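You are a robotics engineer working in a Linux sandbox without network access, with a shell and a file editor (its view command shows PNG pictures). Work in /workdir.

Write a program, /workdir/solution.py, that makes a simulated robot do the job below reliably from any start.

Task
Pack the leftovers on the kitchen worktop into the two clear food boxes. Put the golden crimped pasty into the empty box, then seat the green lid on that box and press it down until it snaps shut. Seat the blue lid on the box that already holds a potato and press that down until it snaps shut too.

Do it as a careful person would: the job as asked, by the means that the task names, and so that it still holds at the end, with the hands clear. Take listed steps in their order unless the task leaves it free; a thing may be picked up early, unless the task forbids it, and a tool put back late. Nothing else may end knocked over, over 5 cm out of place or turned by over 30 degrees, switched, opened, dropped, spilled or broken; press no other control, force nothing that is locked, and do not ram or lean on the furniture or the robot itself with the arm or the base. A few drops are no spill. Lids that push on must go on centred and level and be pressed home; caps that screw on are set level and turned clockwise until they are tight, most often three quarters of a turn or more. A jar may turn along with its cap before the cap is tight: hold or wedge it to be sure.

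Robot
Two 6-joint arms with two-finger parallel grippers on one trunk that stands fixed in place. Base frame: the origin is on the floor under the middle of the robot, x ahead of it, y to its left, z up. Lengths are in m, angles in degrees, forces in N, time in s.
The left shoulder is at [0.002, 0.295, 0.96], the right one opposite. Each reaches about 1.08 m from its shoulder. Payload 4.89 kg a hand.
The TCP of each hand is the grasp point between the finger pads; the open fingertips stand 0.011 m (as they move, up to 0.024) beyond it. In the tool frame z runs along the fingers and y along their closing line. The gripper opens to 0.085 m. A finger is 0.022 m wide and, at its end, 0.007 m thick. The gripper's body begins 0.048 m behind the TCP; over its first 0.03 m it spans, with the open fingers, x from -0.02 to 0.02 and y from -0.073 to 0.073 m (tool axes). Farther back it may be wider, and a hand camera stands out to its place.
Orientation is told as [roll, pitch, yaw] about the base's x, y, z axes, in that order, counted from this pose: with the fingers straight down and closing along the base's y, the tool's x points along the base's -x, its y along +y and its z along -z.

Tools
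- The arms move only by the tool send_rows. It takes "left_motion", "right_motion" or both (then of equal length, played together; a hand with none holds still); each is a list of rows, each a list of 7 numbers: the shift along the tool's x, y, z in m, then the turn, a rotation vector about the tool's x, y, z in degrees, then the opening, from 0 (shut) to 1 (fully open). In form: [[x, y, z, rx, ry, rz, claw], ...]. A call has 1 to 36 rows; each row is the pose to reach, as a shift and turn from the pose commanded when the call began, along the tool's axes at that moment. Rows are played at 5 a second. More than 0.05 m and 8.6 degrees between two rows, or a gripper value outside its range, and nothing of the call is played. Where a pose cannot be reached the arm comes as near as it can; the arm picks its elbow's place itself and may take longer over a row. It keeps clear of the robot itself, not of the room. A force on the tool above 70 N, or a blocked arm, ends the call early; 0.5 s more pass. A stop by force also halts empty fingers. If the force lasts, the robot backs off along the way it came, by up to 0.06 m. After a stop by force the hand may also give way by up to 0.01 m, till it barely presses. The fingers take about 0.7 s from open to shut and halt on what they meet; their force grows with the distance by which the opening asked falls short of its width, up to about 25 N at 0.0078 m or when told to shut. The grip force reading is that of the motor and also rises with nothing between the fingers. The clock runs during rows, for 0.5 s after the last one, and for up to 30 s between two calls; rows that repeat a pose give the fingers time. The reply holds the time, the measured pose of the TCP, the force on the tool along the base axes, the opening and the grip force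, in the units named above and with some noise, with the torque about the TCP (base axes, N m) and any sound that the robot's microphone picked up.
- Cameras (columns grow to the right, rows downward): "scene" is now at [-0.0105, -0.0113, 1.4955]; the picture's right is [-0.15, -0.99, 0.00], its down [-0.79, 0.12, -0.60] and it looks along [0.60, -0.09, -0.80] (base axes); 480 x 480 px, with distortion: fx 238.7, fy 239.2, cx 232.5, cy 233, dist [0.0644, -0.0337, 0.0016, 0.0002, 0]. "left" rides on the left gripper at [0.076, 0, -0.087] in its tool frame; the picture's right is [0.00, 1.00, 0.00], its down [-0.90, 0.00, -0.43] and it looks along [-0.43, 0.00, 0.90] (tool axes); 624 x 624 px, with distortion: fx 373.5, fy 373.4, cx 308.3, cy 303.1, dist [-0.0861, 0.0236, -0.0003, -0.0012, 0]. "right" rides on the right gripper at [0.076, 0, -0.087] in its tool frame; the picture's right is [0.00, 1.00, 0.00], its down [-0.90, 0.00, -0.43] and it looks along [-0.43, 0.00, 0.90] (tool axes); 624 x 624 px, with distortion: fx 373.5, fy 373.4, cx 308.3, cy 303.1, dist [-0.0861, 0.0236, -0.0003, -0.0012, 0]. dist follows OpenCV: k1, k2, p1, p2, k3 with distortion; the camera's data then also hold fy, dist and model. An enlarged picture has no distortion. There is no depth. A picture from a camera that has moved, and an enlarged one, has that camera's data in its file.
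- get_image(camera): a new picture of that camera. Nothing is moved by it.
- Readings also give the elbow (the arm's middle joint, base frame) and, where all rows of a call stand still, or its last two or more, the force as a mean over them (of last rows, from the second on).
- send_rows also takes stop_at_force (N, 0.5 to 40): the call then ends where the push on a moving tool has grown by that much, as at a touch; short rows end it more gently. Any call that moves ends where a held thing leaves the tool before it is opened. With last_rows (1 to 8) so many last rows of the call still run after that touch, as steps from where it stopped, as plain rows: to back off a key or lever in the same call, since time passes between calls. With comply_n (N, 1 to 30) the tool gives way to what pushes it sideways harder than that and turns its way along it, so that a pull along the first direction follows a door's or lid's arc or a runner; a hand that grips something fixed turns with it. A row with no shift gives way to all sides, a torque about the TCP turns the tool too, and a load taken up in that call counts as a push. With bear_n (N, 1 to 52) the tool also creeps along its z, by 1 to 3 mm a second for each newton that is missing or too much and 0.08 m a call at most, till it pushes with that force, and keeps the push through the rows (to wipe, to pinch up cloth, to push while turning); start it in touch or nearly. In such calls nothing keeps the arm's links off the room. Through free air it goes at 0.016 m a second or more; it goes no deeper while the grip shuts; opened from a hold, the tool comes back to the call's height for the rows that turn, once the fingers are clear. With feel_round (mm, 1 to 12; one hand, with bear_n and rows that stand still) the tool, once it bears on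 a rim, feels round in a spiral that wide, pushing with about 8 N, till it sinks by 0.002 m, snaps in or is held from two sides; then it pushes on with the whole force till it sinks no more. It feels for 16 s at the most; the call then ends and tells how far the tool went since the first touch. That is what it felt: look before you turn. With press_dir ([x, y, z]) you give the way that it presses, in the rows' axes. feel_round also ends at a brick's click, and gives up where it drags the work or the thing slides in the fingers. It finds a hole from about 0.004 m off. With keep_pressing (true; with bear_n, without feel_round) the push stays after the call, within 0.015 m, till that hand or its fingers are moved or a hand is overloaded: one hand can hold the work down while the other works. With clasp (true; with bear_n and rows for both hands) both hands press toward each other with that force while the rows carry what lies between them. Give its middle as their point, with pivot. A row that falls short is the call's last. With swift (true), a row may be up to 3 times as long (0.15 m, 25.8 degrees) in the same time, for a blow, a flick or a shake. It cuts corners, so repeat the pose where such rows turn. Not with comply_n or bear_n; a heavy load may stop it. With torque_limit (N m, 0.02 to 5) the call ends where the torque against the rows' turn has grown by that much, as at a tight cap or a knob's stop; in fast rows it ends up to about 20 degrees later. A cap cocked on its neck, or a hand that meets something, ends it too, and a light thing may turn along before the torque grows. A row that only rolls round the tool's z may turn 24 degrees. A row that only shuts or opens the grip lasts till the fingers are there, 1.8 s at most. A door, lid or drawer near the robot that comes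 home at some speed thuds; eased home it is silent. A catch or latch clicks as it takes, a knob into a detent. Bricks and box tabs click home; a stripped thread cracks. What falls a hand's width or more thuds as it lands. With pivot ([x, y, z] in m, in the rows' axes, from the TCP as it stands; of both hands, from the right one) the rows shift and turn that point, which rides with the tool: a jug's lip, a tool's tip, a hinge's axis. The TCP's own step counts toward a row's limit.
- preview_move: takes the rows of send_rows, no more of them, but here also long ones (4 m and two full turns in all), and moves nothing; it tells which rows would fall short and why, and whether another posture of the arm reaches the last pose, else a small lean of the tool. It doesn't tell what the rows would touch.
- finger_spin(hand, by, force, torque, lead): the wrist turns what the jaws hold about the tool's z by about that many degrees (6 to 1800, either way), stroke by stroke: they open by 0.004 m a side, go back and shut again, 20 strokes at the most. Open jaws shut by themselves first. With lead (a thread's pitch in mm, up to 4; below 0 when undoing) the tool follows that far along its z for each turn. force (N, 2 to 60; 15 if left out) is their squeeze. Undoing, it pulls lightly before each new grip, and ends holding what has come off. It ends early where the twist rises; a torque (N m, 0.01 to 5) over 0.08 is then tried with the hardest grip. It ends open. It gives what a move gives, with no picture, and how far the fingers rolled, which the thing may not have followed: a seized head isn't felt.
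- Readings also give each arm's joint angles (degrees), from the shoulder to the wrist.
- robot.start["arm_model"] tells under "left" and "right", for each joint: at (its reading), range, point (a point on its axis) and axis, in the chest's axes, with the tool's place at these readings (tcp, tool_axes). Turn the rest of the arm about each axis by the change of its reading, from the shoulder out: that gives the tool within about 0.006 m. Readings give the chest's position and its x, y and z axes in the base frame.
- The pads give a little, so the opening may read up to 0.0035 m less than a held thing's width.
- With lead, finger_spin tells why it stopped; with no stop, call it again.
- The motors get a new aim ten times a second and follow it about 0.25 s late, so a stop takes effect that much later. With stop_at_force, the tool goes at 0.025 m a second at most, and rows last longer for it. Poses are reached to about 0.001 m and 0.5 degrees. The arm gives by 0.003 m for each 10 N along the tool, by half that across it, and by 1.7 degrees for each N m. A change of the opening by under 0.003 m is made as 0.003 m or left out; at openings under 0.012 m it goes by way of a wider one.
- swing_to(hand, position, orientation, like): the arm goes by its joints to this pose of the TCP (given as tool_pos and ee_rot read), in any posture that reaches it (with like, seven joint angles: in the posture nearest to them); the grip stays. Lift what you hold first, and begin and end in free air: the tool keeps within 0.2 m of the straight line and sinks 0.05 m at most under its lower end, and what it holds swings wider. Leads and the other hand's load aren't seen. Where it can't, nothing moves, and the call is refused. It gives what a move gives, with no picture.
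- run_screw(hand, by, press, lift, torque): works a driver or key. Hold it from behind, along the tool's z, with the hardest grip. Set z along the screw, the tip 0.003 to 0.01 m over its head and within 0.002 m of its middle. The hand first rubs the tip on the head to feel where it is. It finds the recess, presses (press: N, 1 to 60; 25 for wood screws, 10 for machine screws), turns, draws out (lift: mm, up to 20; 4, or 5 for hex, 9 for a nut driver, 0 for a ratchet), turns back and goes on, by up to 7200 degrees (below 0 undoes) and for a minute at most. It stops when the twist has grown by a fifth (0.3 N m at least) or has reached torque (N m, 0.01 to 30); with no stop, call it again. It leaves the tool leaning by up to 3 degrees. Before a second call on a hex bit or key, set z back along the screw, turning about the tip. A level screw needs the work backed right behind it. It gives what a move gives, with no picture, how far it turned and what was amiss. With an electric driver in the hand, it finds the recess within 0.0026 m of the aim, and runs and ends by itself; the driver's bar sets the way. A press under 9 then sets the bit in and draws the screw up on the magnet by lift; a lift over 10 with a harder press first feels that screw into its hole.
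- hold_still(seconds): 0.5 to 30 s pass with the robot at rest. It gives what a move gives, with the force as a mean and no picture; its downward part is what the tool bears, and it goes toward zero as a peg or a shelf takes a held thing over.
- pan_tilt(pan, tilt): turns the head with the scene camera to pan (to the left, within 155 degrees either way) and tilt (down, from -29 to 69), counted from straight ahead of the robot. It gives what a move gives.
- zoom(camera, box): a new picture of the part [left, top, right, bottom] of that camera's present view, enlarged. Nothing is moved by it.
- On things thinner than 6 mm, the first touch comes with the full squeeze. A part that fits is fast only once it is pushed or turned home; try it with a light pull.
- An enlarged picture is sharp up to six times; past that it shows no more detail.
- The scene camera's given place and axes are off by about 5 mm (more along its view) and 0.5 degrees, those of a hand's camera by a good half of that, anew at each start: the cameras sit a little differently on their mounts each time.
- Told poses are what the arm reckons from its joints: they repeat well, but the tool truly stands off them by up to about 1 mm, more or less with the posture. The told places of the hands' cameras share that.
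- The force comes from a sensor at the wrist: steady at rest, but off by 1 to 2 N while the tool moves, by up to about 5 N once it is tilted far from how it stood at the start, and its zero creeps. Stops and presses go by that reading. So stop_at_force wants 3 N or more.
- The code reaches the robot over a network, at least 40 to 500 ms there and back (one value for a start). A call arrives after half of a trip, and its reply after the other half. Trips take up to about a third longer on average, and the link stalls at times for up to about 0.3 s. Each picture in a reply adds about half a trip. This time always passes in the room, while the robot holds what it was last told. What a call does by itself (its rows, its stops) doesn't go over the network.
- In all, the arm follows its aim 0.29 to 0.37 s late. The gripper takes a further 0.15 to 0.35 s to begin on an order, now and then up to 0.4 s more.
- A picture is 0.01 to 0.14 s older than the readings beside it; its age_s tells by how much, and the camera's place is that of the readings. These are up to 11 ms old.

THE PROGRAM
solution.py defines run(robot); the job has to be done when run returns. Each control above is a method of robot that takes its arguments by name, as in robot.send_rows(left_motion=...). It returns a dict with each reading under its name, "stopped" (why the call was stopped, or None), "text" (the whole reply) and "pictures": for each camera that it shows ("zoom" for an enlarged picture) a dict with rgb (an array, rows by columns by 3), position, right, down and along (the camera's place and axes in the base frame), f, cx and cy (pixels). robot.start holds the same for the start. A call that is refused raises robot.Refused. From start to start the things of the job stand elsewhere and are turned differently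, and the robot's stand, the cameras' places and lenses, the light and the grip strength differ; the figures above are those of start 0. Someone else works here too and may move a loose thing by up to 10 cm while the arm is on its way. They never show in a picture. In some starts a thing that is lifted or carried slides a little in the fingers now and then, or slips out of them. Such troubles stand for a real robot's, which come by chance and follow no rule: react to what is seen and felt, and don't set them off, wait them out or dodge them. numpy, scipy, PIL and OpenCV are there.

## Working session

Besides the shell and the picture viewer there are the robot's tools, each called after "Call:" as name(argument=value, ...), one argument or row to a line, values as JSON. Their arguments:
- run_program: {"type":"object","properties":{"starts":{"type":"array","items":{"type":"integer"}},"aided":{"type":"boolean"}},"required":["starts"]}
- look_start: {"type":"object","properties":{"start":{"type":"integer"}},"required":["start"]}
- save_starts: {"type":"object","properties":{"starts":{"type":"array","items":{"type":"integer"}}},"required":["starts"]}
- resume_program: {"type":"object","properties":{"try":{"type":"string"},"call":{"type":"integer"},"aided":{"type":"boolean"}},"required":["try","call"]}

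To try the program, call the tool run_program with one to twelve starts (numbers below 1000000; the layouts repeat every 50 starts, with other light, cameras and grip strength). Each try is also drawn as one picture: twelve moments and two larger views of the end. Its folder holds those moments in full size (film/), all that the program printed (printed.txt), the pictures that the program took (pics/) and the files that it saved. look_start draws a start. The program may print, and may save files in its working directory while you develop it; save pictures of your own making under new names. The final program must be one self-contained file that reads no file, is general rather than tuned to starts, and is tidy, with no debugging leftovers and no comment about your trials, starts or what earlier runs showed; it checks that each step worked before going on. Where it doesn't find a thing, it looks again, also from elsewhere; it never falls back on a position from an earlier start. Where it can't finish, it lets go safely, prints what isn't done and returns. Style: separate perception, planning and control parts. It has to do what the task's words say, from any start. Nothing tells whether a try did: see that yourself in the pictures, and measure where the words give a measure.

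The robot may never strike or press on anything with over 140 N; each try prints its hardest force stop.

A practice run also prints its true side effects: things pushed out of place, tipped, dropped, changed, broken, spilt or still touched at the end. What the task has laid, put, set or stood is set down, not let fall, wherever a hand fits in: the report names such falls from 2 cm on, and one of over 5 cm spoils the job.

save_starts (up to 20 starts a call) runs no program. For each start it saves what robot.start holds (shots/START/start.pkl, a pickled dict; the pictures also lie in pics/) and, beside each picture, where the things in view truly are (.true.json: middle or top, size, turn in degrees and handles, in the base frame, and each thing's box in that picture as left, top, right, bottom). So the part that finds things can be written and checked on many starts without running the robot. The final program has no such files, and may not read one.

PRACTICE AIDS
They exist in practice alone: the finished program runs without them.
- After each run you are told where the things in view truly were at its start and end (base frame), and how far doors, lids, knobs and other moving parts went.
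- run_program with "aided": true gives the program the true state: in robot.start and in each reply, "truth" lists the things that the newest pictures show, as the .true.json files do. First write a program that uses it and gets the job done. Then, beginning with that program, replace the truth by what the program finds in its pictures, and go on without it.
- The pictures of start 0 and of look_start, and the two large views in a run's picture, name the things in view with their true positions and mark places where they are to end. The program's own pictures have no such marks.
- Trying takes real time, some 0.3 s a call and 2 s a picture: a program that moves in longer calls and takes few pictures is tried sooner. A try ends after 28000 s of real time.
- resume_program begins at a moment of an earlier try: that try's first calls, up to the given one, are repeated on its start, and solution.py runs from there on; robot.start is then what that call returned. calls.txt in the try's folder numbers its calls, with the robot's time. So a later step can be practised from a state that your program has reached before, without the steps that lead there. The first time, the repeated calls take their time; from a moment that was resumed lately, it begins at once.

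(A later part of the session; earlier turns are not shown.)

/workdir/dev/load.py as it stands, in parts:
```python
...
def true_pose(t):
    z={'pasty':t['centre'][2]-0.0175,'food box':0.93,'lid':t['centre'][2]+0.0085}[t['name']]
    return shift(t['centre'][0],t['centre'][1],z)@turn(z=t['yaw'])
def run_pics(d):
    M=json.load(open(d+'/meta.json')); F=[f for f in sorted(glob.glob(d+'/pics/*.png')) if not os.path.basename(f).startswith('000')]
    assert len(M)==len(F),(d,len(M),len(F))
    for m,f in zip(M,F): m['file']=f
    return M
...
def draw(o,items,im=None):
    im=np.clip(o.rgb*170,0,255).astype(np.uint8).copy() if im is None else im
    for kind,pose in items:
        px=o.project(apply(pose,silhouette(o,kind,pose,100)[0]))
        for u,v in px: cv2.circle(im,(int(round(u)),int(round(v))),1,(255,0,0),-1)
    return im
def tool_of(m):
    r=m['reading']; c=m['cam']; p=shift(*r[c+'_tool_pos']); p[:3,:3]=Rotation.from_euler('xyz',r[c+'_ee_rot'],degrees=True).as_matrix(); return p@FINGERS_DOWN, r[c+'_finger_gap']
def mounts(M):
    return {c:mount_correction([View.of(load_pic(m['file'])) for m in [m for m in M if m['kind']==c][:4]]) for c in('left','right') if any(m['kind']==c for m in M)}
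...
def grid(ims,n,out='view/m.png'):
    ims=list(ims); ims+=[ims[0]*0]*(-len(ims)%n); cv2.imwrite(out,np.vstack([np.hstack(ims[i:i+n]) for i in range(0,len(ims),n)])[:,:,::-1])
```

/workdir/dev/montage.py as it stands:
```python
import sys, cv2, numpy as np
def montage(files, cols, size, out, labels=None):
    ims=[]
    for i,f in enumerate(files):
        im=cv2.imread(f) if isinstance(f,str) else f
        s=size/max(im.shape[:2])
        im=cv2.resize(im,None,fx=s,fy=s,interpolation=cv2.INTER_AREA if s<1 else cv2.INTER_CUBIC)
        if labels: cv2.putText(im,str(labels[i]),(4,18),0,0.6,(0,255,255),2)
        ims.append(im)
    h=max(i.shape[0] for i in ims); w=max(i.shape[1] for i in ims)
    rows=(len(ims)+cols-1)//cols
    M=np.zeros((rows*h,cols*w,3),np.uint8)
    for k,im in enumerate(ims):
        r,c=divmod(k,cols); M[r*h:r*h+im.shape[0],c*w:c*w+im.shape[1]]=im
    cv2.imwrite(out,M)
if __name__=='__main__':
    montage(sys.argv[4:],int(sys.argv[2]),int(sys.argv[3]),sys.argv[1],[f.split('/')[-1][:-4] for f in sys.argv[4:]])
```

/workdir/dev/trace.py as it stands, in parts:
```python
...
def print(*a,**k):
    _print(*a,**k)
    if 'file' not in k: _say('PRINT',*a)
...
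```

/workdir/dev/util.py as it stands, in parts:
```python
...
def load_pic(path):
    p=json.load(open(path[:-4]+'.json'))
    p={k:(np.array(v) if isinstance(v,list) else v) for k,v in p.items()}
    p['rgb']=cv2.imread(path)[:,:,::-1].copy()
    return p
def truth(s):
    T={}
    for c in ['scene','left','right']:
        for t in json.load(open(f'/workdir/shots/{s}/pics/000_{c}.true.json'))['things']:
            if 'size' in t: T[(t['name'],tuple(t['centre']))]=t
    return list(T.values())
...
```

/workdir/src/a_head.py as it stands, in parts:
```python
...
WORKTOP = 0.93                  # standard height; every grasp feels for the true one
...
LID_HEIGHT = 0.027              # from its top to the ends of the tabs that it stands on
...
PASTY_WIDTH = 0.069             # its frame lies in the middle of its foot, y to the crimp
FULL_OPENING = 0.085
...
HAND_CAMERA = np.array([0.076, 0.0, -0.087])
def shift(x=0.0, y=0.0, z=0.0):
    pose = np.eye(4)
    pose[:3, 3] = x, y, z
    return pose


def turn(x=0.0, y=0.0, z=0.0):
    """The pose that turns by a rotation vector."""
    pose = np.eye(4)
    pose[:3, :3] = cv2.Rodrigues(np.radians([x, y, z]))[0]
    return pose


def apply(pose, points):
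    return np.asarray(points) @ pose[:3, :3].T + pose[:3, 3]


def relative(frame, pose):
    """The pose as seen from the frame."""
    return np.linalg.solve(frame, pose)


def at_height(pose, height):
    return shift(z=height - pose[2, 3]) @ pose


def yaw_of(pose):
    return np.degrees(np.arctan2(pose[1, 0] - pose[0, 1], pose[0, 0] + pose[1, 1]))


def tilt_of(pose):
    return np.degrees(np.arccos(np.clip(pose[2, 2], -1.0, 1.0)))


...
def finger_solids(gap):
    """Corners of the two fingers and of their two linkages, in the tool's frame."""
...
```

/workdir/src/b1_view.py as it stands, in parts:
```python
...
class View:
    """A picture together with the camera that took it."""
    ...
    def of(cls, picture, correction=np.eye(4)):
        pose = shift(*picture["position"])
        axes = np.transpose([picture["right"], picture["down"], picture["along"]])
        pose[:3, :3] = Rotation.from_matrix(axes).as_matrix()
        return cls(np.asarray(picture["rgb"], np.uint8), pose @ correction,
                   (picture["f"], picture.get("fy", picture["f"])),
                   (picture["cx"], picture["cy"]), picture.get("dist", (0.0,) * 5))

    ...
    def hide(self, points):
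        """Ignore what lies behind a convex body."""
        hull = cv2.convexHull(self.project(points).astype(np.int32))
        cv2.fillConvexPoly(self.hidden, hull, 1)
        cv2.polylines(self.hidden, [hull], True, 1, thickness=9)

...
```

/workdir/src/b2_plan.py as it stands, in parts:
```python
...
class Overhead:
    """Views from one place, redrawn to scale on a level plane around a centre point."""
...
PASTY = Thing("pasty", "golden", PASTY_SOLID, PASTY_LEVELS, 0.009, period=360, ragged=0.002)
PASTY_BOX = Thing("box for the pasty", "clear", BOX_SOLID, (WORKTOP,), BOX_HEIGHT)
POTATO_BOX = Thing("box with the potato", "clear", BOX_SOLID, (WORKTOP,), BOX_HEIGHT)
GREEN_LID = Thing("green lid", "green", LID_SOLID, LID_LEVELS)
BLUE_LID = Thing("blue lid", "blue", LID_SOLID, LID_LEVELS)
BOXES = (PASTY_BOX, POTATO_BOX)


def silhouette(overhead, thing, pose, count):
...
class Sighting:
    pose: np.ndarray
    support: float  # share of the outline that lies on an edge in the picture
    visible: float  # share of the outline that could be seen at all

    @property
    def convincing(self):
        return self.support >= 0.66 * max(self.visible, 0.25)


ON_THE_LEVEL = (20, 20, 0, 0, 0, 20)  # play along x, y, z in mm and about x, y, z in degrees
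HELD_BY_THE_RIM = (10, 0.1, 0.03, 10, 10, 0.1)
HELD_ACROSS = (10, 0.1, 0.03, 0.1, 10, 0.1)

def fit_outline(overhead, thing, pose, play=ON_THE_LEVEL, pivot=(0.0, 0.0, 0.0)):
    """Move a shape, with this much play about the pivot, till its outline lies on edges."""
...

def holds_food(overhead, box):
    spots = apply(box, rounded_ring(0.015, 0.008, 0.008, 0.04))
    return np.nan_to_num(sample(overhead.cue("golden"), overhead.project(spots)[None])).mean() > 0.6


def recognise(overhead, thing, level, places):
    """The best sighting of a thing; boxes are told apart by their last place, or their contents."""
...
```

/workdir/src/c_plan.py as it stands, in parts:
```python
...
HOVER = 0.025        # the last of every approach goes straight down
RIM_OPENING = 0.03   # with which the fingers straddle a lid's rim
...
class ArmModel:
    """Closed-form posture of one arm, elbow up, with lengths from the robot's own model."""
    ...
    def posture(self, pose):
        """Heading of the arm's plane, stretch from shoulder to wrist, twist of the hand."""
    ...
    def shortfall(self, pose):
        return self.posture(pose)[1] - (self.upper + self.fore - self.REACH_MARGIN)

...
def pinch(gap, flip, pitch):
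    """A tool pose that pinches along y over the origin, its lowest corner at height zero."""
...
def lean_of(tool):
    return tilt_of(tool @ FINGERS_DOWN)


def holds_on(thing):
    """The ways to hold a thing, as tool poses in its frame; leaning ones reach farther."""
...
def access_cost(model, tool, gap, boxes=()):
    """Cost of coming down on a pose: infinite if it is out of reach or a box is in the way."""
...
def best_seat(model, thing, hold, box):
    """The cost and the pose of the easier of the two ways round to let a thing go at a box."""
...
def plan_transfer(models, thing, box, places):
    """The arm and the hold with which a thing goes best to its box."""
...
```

```bash
cd /workdir && cat > dev/lay.py <<'EOF'
from load import *
from util import truth,room
def layout(s):
    T=truth(s); st=pickle.load(open(f'/workdir/shots/{s}/start.pkl','rb'))
    ms={k:ArmModel(st['arm_model'][k],st['chest position']) for k in('left','right')}
    pa=[true_pose(t) for t in T if t['name']=='pasty']; bs=[true_pose(t) for t in T if t['name']=='food box']; ls=[true_pose(t) for t in T if t['name']=='lid']
    P={}
    if pa: P[PASTY]=at_height(pa[0],WORKTOP)
    if len(bs)==2:
        P[PASTY_BOX],P[POTATO_BOX]=bs; R=bs[1]@turn(z=90)
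        P[GREEN_LID]=R@shift(-.011,-.34,LID_HEIGHT)@turn(z=90); P[BLUE_LID]=R@shift(.01,.17,LID_HEIGHT)@turn(z=90)
        for l in ls:
            k=GREEN_LID if relative(R,l)[1,3]<0 else BLUE_LID; P[k]=at_height(l,WORKTOP+LID_HEIGHT)
    else: R=None
    return ms,P,R,st
if __name__=='__main__':
  for s in range(35):
    ms,P,R,st=layout(s)
    if len(P)<5: print(s,'missing'); continue
    rb=np.linalg.inv(R)
    o='%2d robot(%.2f %.2f y%3.0f) '%(s,*rb[:2,3],yaw_of(rb))
    for k in (PASTY,PASTY_BOX,GREEN_LID,BLUE_LID):
        r=relative(R,P[k]); o+='(%.2f %.2f %4.0f) '%(*r[:2,3],yaw_of(r))
    for k,b in ((PASTY,PASTY_BOX),(GREEN_LID,PASTY_BOX),(BLUE_LID,POTATO_BOX)):
        t=plan_transfer(ms,k,b,P); o+='| %s %.1f l%.0f'%(t.side[0],t.cost,lean_of(t.hold))
    print(o)
EOF
python3 dev/lay.py
```

```text
 0 robot(-0.48 -0.09 y  4) (0.26 0.02   24) (0.11 -0.18  -90) (-0.01 -0.34  -90) (0.01 0.17  -90) | r 2.2 l0| l 4.7 l0| r 4.4 l0
 1 robot(-0.49 -0.11 y -3) (0.40 -0.06  -96) (0.19 -0.19   66) (-0.01 -0.34  -90) (0.01 0.17  -90) | l 9.1 l6| r 4.7 l0| r 4.6 l0
 2 robot(-0.51 -0.16 y  2) (0.32 0.01   80) (0.15 -0.09 -116) (-0.01 -0.34  -90) (0.01 0.17  -90) | l 3.3 l0| r 4.5 l0| r 4.7 l0
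 3 robot(-0.53 -0.16 y -3) (0.36 -0.13   44) (0.16 -0.30  -31) (-0.01 -0.34  -90) (0.01 0.17  -90) | l 10.7 l12| l 4.3 l0| l 6.9 l6
 4 robot(-0.50 -0.13 y  3) (0.42 -0.13   20) (0.24 -0.08  165) (-0.01 -0.34  -90) (0.01 0.17  -90) | r 11.6 l12| l 4.3 l0| r 4.5 l0
 5 robot(-0.46 -0.15 y  1) (0.39 -0.10  133) (0.17 -0.33  164) (-0.01 -0.34  -90) (0.01 0.17  -90) | l 5.1 l6| r 4.3 l0| r 4.5 l0
 6 robot(-0.51 -0.17 y  1) (0.16 0.03   67) (0.27 -0.21  -84) (-0.01 -0.34  -90) (0.01 0.17  -90) | r 3.4 l0| l 4.8 l0| l 4.9 l0
 7 robot(-0.44 -0.14 y  0) (0.19 0.03  -34) (0.23 -0.18    6) (-0.01 -0.34  -90) (0.01 0.17  -90) | l 1.9 l0| r 4.3 l0| r 4.4 l0
 8 robot(-0.49 -0.09 y  6) (0.42 -0.23 -108) (0.24 -0.23   -1) (-0.01 -0.34  -90) (0.01 0.17  -90) | r 2.3 l0| r 4.3 l0| r 4.4 l0
 9 robot(-0.50 -0.11 y -1) (0.23 -0.15  -43) (0.07 -0.18  -90) (-0.01 -0.34  -90) (0.01 0.17  -90) | l 2.2 l0| l 4.6 l0| r 4.6 l0
10 robot(-0.53 -0.10 y -4) (0.19 -0.02   21) (0.24 -0.27  -69) (-0.01 -0.34  -90) (0.01 0.17  -90) | r 2.4 l0| r 5.2 l0| r 4.7 l0
11 robot(-0.49 -0.16 y  2) (0.17 -0.07  -62) (0.22 -0.28  177) (-0.01 -0.34  -90) (0.01 0.17  -90) | r 2.5 l0| r 4.3 l0| r 4.5 l0
12 robot(-0.53 -0.12 y  3) (0.24 -0.01 -171) (0.23 -0.30  -28) (-0.01 -0.34  -90) (0.01 0.17  -90) | r 3.1 l0| r 4.6 l0| r 4.6 l0
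13 robot(-0.64 -0.70 y 42) (0.30 -0.23  -60) (0.07 -0.18  -90) (-0.01 -0.34   90) (0.01 0.17   90) | l inf l24| r 7.0 l6| l inf l54
14 robot(-0.46 -0.14 y  2) (0.22 0.08 -139) (0.19 -0.31  103) (-0.01 -0.34  -90) (0.01 0.17  -90) | l 2.9 l0| l 4.5 l0| r 4.4 l0
15 robot(-0.50 -0.09 y  6) (0.37 0.01   82) (0.27 -0.25  -25) (-0.01 -0.34  -90) (0.01 0.17  -90) | r 14.2 l18| r 4.6 l0| r 4.5 l0
16 robot(-0.45 -0.17 y  1) (0.19 -0.14   -8) (0.14 -0.32  -30) (-0.01 -0.34  -90) (0.01 0.17  -90) | l 1.6 l0| l 4.2 l0| r 4.5 l0
17 robot(-0.47 -0.15 y -2) (0.19 -0.11  -53) (0.15 -0.32  -80) (-0.01 -0.34  -90) (0.01 0.17  -90) | l 2.2 l0| l 4.5 l0| r 4.5 l0
18 robot(-0.48 -0.16 y  6) (0.31 -0.11  -68) (0.27 -0.30  121) (-0.01 -0.34  -90) (0.01 0.17  -90) | r 3.2 l0| r 4.9 l0| r 4.4 l0
19 robot(-0.50 -0.15 y  1) (0.18 -0.15   81) (0.07 -0.18  -90) (-0.01 -0.34  -90) (0.01 0.17  -90) | l inf l24| l 4.6 l0| r 4.6 l0
20 robot(-0.53 -0.15 y -2) (0.21 -0.17 -151) (0.07 -0.18  -90) (-0.01 -0.34  -90) (0.01 0.17  -90) | r 2.2 l0| l 4.6 l0| l 4.9 l0
21 robot(-0.48 -0.12 y -5) (0.40 -0.16  -80) (0.19 0.02  -37) (-0.01 -0.34   90) (0.01 0.17  -90) | l 10.8 l12| l 4.1 l0| r 4.6 l0
22 robot(-0.48 -0.16 y  7) (0.15 -0.01 -100) (0.18 -0.27   67) (-0.01 -0.34  -90) (0.01 0.17  -90) | r 2.3 l0| r 4.5 l0| r 4.4 l0
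23 robot(-0.47 -0.18 y  6) (0.21 0.03  168) (0.18 -0.27   76) (-0.01 -0.34  -90) (0.01 0.17  -90) | l 2.3 l0| r 4.6 l0| r 4.4 l0
24 robot(-0.49 -0.10 y  5) (0.20 0.09  122) (0.26 -0.19  -28) (-0.01 -0.34  -90) (0.01 0.17  -90) | r 2.9 l0| r 4.7 l0| r 4.5 l0
25 robot(-0.50 -0.09 y  4) (0.36 -0.11   18) (0.03 -0.16  166) (-0.01 -0.34  -90) (0.01 0.17  -90) | r 3.1 l0| l 4.3 l0| r 4.5 l0
26 robot(-0.48 -0.10 y  4) (0.30 -0.25  180) (0.17 -0.10  -37) (-0.01 -0.34  -90) (0.01 0.17  -90) | r 2.1 l0| l 4.2 l0| r 4.5 l0
27 robot(-0.52 -0.17 y -4) (0.31 0.01  -68) (0.18 -0.27   -2) (-0.01 -0.34  -90) (0.01 0.17  -90) | l 2.4 l0| l 4.4 l0| l 9.0 l6
28 robot(-0.51 -0.15 y  6) (0.22 0.05 -120) (0.15 -0.25   18) (-0.01 -0.34  -90) (0.01 0.17  -90) | l 2.7 l0| r 4.2 l0| r 4.5 l0
29 robot(-0.49 -0.08 y  1) (0.32 -0.04   26) (0.19 -0.18   97) (-0.01 -0.34  -90) (0.01 0.17  -90) | l 2.6 l0| l 4.7 l0| r 4.5 l0
30 robot(-0.52 -0.15 y -2) (0.44 -0.01 -127) (0.18 -0.29  156) (-0.01 -0.34  -90) (0.01 0.17  -90) | l inf l24| l 4.3 l0| l 4.9 l0
31 robot(-0.49 -0.08 y  4) (0.34 -0.28  162) (0.11 -0.18    5) (-0.01 -0.34  -90) (0.01 0.17  -90) | r 1.7 l0| r 4.3 l0| r 4.5 l0
32 robot(-0.45 -0.15 y -1) (0.29 -0.30 -117) (0.02 -0.18    1) (-0.01 -0.34  -90) (0.01 0.17  -90) | r 2.1 l0| l 4.3 l0| r 4.5 l0
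33 robot(-0.48 -0.15 y -3) (0.35 0.06  -69) (0.05 -0.16   -9) (-0.01 -0.34  -90) (0.01 0.17  -90) | l 2.3 l0| l 4.2 l0| r 4.8 l0
34 robot(-0.50 -0.11 y  4) (0.19 -0.16  -11) (0.17 0.01  -86) (-0.01 -0.34  -90) (0.01 0.17  -90) | l 2.4 l0| l 4.8 l0| r 4.5 l0
```

```bash
cd /workdir && cat > dev/t13.py <<'EOF'
from lay import *
ms,P,R,st=layout(13)
print(st['arm_model']['left'])
for k,b in ((BLUE_LID,POTATO_BOX),):
  for side,m in ms.items():
    for h in holds_on(k):
        t=P[k]@h
        if m.shortfall(t)<0.01: print(side,'lean %.0f'%lean_of(h),'side',np.sign(h[1,3]),np.round(m.posture(t),2),'short %.3f %.3f'%(m.shortfall(t),m.shortfall(shift(z=HOVER)@t)),'cam %.3f'%apply(t,HAND_CAMERA)[2],access_cost(m,t,RIM_OPENING),access_cost(m,t,RIM_OPENING,[P[b] for b in BOXES]),best_seat(m,k,h,P[b])[0])
for s in (13,30):
  ms,P,R,st=layout(s)
  for side,m in ms.items():
    for fl,p in product((0,180),range(-48,49,6)):
        t=P[PASTY]@pinch(PASTY_WIDTH,fl,p)
        if m.shortfall(t)<0.01: print(s,side,fl,p,'short %.3f'%m.shortfall(t),np.round(m.posture(t),2),access_cost(m,t,FULL_OPENING,[P[b] for b in BOXES]))
EOF
python3 dev/t13.py
```

```text
{'at': [17.0, -5.41, 0.0, 84.49, 79.03, 90.0, 17.02], 'range': [[-170.0, 170.0], [-95.0, 112.0], [0.0, 0.0], [2.0, 164.0], [-66.0, 273.0], [-170.0, 170.0], [-175.0, 175.0]], 'point': [[0.06, 0.42, 0.0], [0.0197, 0.288, 0.0], [0.0197, 0.288, 0.0], [0.0196, 0.425, 0.4231], [0.3877, 0.3125, 0.4974], [0.3505, 0.191, 0.4974], [0.4461, 0.1618, 0.3973]], 'axis': [[0.0, 0.0, -1.0], [0.2924, 0.9563, 0.0], [0.0, 0.0, 0.0], [0.2924, 0.9563, 0.0], [-0.2924, -0.9563, 0.0], [0.9563, -0.2924, -0.0008], [0.0008, -0.0002, 1.0]], 'slides': [False, False, False, False, False, False, False], 'tcp': [0.446, 0.1618, 0.2553], 'tool_axes': [[-1.0, -0.0004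, 0.0008], [-0.0004, 1.0, 0.0002], [-0.0008, 0.0002, -1.0]]}
left lean 54 side 1.0 [-12.98   0.81  46.65] short -0.003 0.001 cam 0.966 inf inf inf
left lean 48 side 1.0 [-11.94   0.81  49.14] short 0.004 0.008 cam 0.980 inf inf 13.581497207390496
left lean 54 side 1.0 [ -12.98    0.81 -133.35] short -0.003 0.001 cam 1.089 inf inf 15.683543151800968
left lean 48 side 1.0 [ -11.94    0.81 -130.86] short 0.004 0.008 cam 1.093 inf inf 14.2050451886914
30 left 0 24 short 0.002 [ -12.81    0.81 -114.07] inf
30 left 0 30 short -0.006 [ -14.2     0.8  -113.69] 13.559241531494639
30 left 0 36 short -0.013 [ -15.53    0.8  -113.6 ] 13.504836511987456
30 left 0 42 short -0.020 [ -16.83    0.79 -113.83] 13.577311304331465
30 left 0 48 short -0.025 [ -18.08    0.79 -114.45] 14.06127442819952
30 left 180 24 short 0.002 [-12.81   0.81  65.93] inf
30 left 180 30 short -0.006 [-14.2    0.8   66.31] inf
30 left 180 36 short -0.013 [-15.53   0.8   66.4 ] inf
30 left 180 42 short -0.020 [-16.83   0.79  66.17] inf
30 left 180 48 short -0.025 [-18.08   0.79  65.55] inf
```

View /workdir/shots/13/pics/000_scene.png

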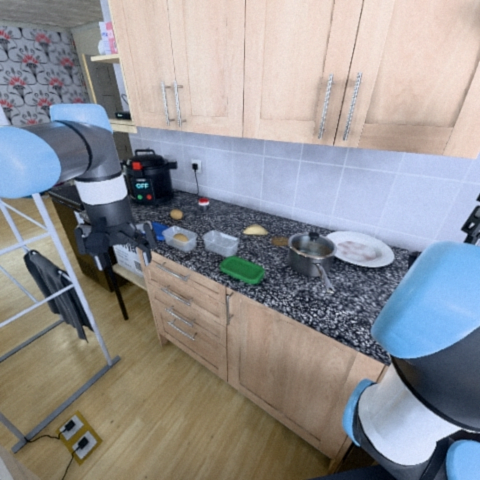

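```bash
cd /workdir && cp -r src /tmp/src_029 && python3 - <<'EOF'
import re
p='src/b2_plan.py'; s=open(p).read()
s=s.replace('''    @property
    def convincing(self):
        return self.support >= 0.66 * max(self.visible, 0.25)
''','''    @property
    def agreement(self):
        return self.support / max(self.visible, 0.25)

    @property
    def convincing(self):
        return self.agreement >= 0.66
''')
s=s.replace('''HELD_BY_THE_RIM =''','''AT_ANY_SLANT = (20, 20, 20, 20, 20, 20)
HELD_BY_THE_RIM =''')
s=s.replace('''BOXES = (PASTY_BOX, POTATO_BOX)
''','''BOXES = (PASTY_BOX, POTATO_BOX)
LIDS = (GREEN_LID, BLUE_LID)
''')
s=s.replace('''def holds_food(''','''def best_of(sightings):
    return max(sightings, key=lambda sighting: sighting.support)


def fit_slanted(overhead, thing, level_pose):
    """The best sighting of a thing that may lean on another, from a level guess."""
    sightings = []
    sight = level_pose[:3, 3] - overhead.eye
    for roll, pitch in ((0, 0), (0, 18), (0, -18), (25, 0), (-25, 0), (50, 0), (-50, 0)):
        pose = level_pose @ turn(roll, pitch)
        sunk = max(0.0, WORKTOP - apply(pose, thing.solid)[:, 2].min())
        pose = shift(*sight * sunk / sight[2]) @ pose
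        rough = fit_outline(overhead, thing, pose, AT_ANY_SLANT)
        sightings.append(fit_outline(overhead, thing, rough.pose, AT_ANY_SLANT))
    return sightings


def holds_food(''')
open(p,'w').write(s)
EOF
cat > dev/t14.py <<'EOF'
from load import *
import time
M=run_pics('runs/029_start4'); C=mounts(M); ims=[]
for m in M:
    if m['call'] not in (144,172,98,72): continue
    tool,gap=tool_of(m); v=View.of(load_pic(m['file']),C[m['cam']])
    for b in apply(tool,finger_solids(gap)): v.hide(b)
    ts=[t for t in m['truth'] if t['name']=='lid']; t=min(ts,key=lambda t:np.linalg.norm(t['centre'][:2]-tool[:2,3])); print(m['call'],t)
    th=BLUE_LID if t['centre'][1]>0.1 else GREEN_LID
    o=Overhead([v],(*t['centre'][:2],.957),.18,.0005)
    f=best_of([recognise(o,th,l,{}) for l in th.levels]); print(' flat %.2f/%.2f'%(f.support,f.visible),apply(f.pose,[0,0,-.0085])*1e3)
    t0=time.time()
    S=fit_slanted(o,th,f.pose)
    for s in S: print('  %.3f/%.2f'%(s.support,s.visible),apply(s.pose,[0,0,-.0085])*1e3,'yaw %.1f tilt %.1f low %.4f'%(yaw_of(s.pose),tilt_of(s.pose),apply(s.pose,th.solid)[:,2].min()))
    print(time.time()-t0)
    ims.append(draw(o,[(th,best_of(S).pose)]))
grid(ims,2)
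EOF
python3 dev/t14.py
```

```text
Traceback (most recent call last):
  File "/workdir/dev/t14.py", line 6, in <module>
    tool,gap=tool_of(m); v=View.of(load_pic(m['file']),C[m['cam']])
             ~~~~~~~^^^
  File "/workdir/dev/load.py", line 25, in tool_of
    r=m['reading']; c=m['cam']; p=shift(*r[c+'_tool_pos']); p[:3,:3]=Rotation.from_euler('xyz',r[c+'_ee_rot'],degrees=True).as_matrix(); return p@FINGERS_DOWN, r[c+'_finger_gap']
                                         ~^^^^^^^^^^^^^^^
KeyError: 'scene_tool_pos'
```

```bash
cd /workdir && sed -i "s/if m\['call'\] not in (144,172,98,72): continue/if os.path.basename(m['file'])[:3] not in ('144','172','098','072'): continue/" dev/t14.py && python3 dev/t14.py
```

```text
54 {'name': 'lid', 'centre': [0.475, -0.235, 0.948], 'size': [0.17, 0.098, 0.017], 'yaw': -93.0, 'tilt': 0, 'foot_top_z': [0.94, 0.957]}
 flat 0.16/0.31 [ 479.51 -204.74  948.5 ]
  0.172/0.31 [ 485.92 -198.04  935.7 ] yaw 85.6 tilt 21.9 low 0.9066
  0.109/0.33 [ 511.12 -173.58  978.09] yaw 96.6 tilt 9.0 low 0.9462
  0.078/0.19 [ 527.83 -205.1  1006.54] yaw 63.6 tilt 49.4 low 0.9398
  0.109/0.27 [ 485.69 -199.89  965.88] yaw 87.7 tilt 42.8 low 0.9260
  0.078/0.22 [ 486.87 -177.67  945.98] yaw 78.3 tilt 13.0 low 0.9114
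  0.109/0.25 [ 501.11 -182.07  980.94] yaw 88.7 tilt 45.4 low 0.9379
  0.125/0.31 [ 522.34 -178.27  971.16] yaw 88.5 tilt 68.1 low 0.9221
0.6816446781158447
75 {'name': 'lid', 'centre': [0.734, 0.009, 0.994], 'size': [0.17, 0.098, 0.017], 'yaw': -18.0, 'tilt': 1, 'foot_top_z': [0.983, 1.004]}
 flat 0.38/0.61 [735.18   7.13 990.8 ]
  0.453/0.52 [735.1   10.05 990.58] yaw 162.8 tilt 7.2 low 0.9679
  0.453/0.53 [735.14  10.09 990.29] yaw 162.9 tilt 7.7 low 0.9672
  0.484/0.53 [735.17  10.24 993.55] yaw 162.5 tilt 3.3 low 0.9731
  0.438/0.50 [735.04  10.09 990.51] yaw 162.8 tilt 7.4 low 0.9676
  0.484/0.52 [735.49   9.42 993.05] yaw 162.2 tilt 2.2 low 0.9734
  0.188/0.22 [ 740.02   15.47 1013.49] yaw 164.0 tilt 39.1 low 0.9697
  0.226/0.67 [742.5   19.64 992.52] yaw 148.4 tilt 59.3 low 0.9340
0.7455916404724121
114 {'name': 'lid', 'centre': [0.577, 0.153, 0.968], 'size': [0.17, 0.098, 0.017], 'yaw': -74.0, 'tilt': 40, 'foot_top_z': [0.93, 1.005]}
 flat 0.31/1.00 [564.03 154.59 948.5 ]
  0.969/1.00 [578.14 153.12 967.77] yaw 106.3 tilt 38.4 low 0.9304
  1.000/1.00 [578.19 153.   967.69] yaw 106.4 tilt 38.3 low 0.9303
  1.000/1.00 [578.19 153.04 967.64] yaw 106.3 tilt 38.4 low 0.9302
  0.969/1.00 [578.16 153.08 967.7 ] yaw 106.3 tilt 38.4 low 0.9304
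  0.594/1.00 [569.34 153.53 941.77] yaw 105.9 tilt 55.0 low 0.8961
  1.000/1.00 [578.18 153.09 967.64] yaw 106.3 tilt 38.4 low 0.9303
  0.438/0.97 [556.84 146.36 991.74] yaw 105.7 tilt 72.5 low 0.9417
0.9759621620178223
140 {'name': 'lid', 'centre': [0.577, 0.153, 0.968], 'size': [0.17, 0.098, 0.017], 'yaw': -74.0, 'tilt': 40, 'foot_top_z': [0.93, 1.005]}
 flat 0.31/1.00 [563.66 154.49 948.5 ]
  0.984/1.00 [577.81 152.98 967.66] yaw 106.3 tilt 38.4 low 0.9303
  1.000/1.00 [577.89 152.89 967.45] yaw 106.4 tilt 38.5 low 0.9300
  0.984/1.00 [577.77 153.02 967.75] yaw 106.3 tilt 38.4 low 0.9304
  1.000/1.00 [577.81 152.95 967.67] yaw 106.3 tilt 38.4 low 0.9303
  0.594/1.00 [569.09 153.38 941.62] yaw 105.9 tilt 55.3 low 0.8958
  1.000/1.00 [577.86 152.97 967.48] yaw 106.3 tilt 38.5 low 0.9301
  0.469/0.97 [558.66 145.3  985.04] yaw 105.6 tilt 70.2 low 0.9350
0.8500800132751465
```

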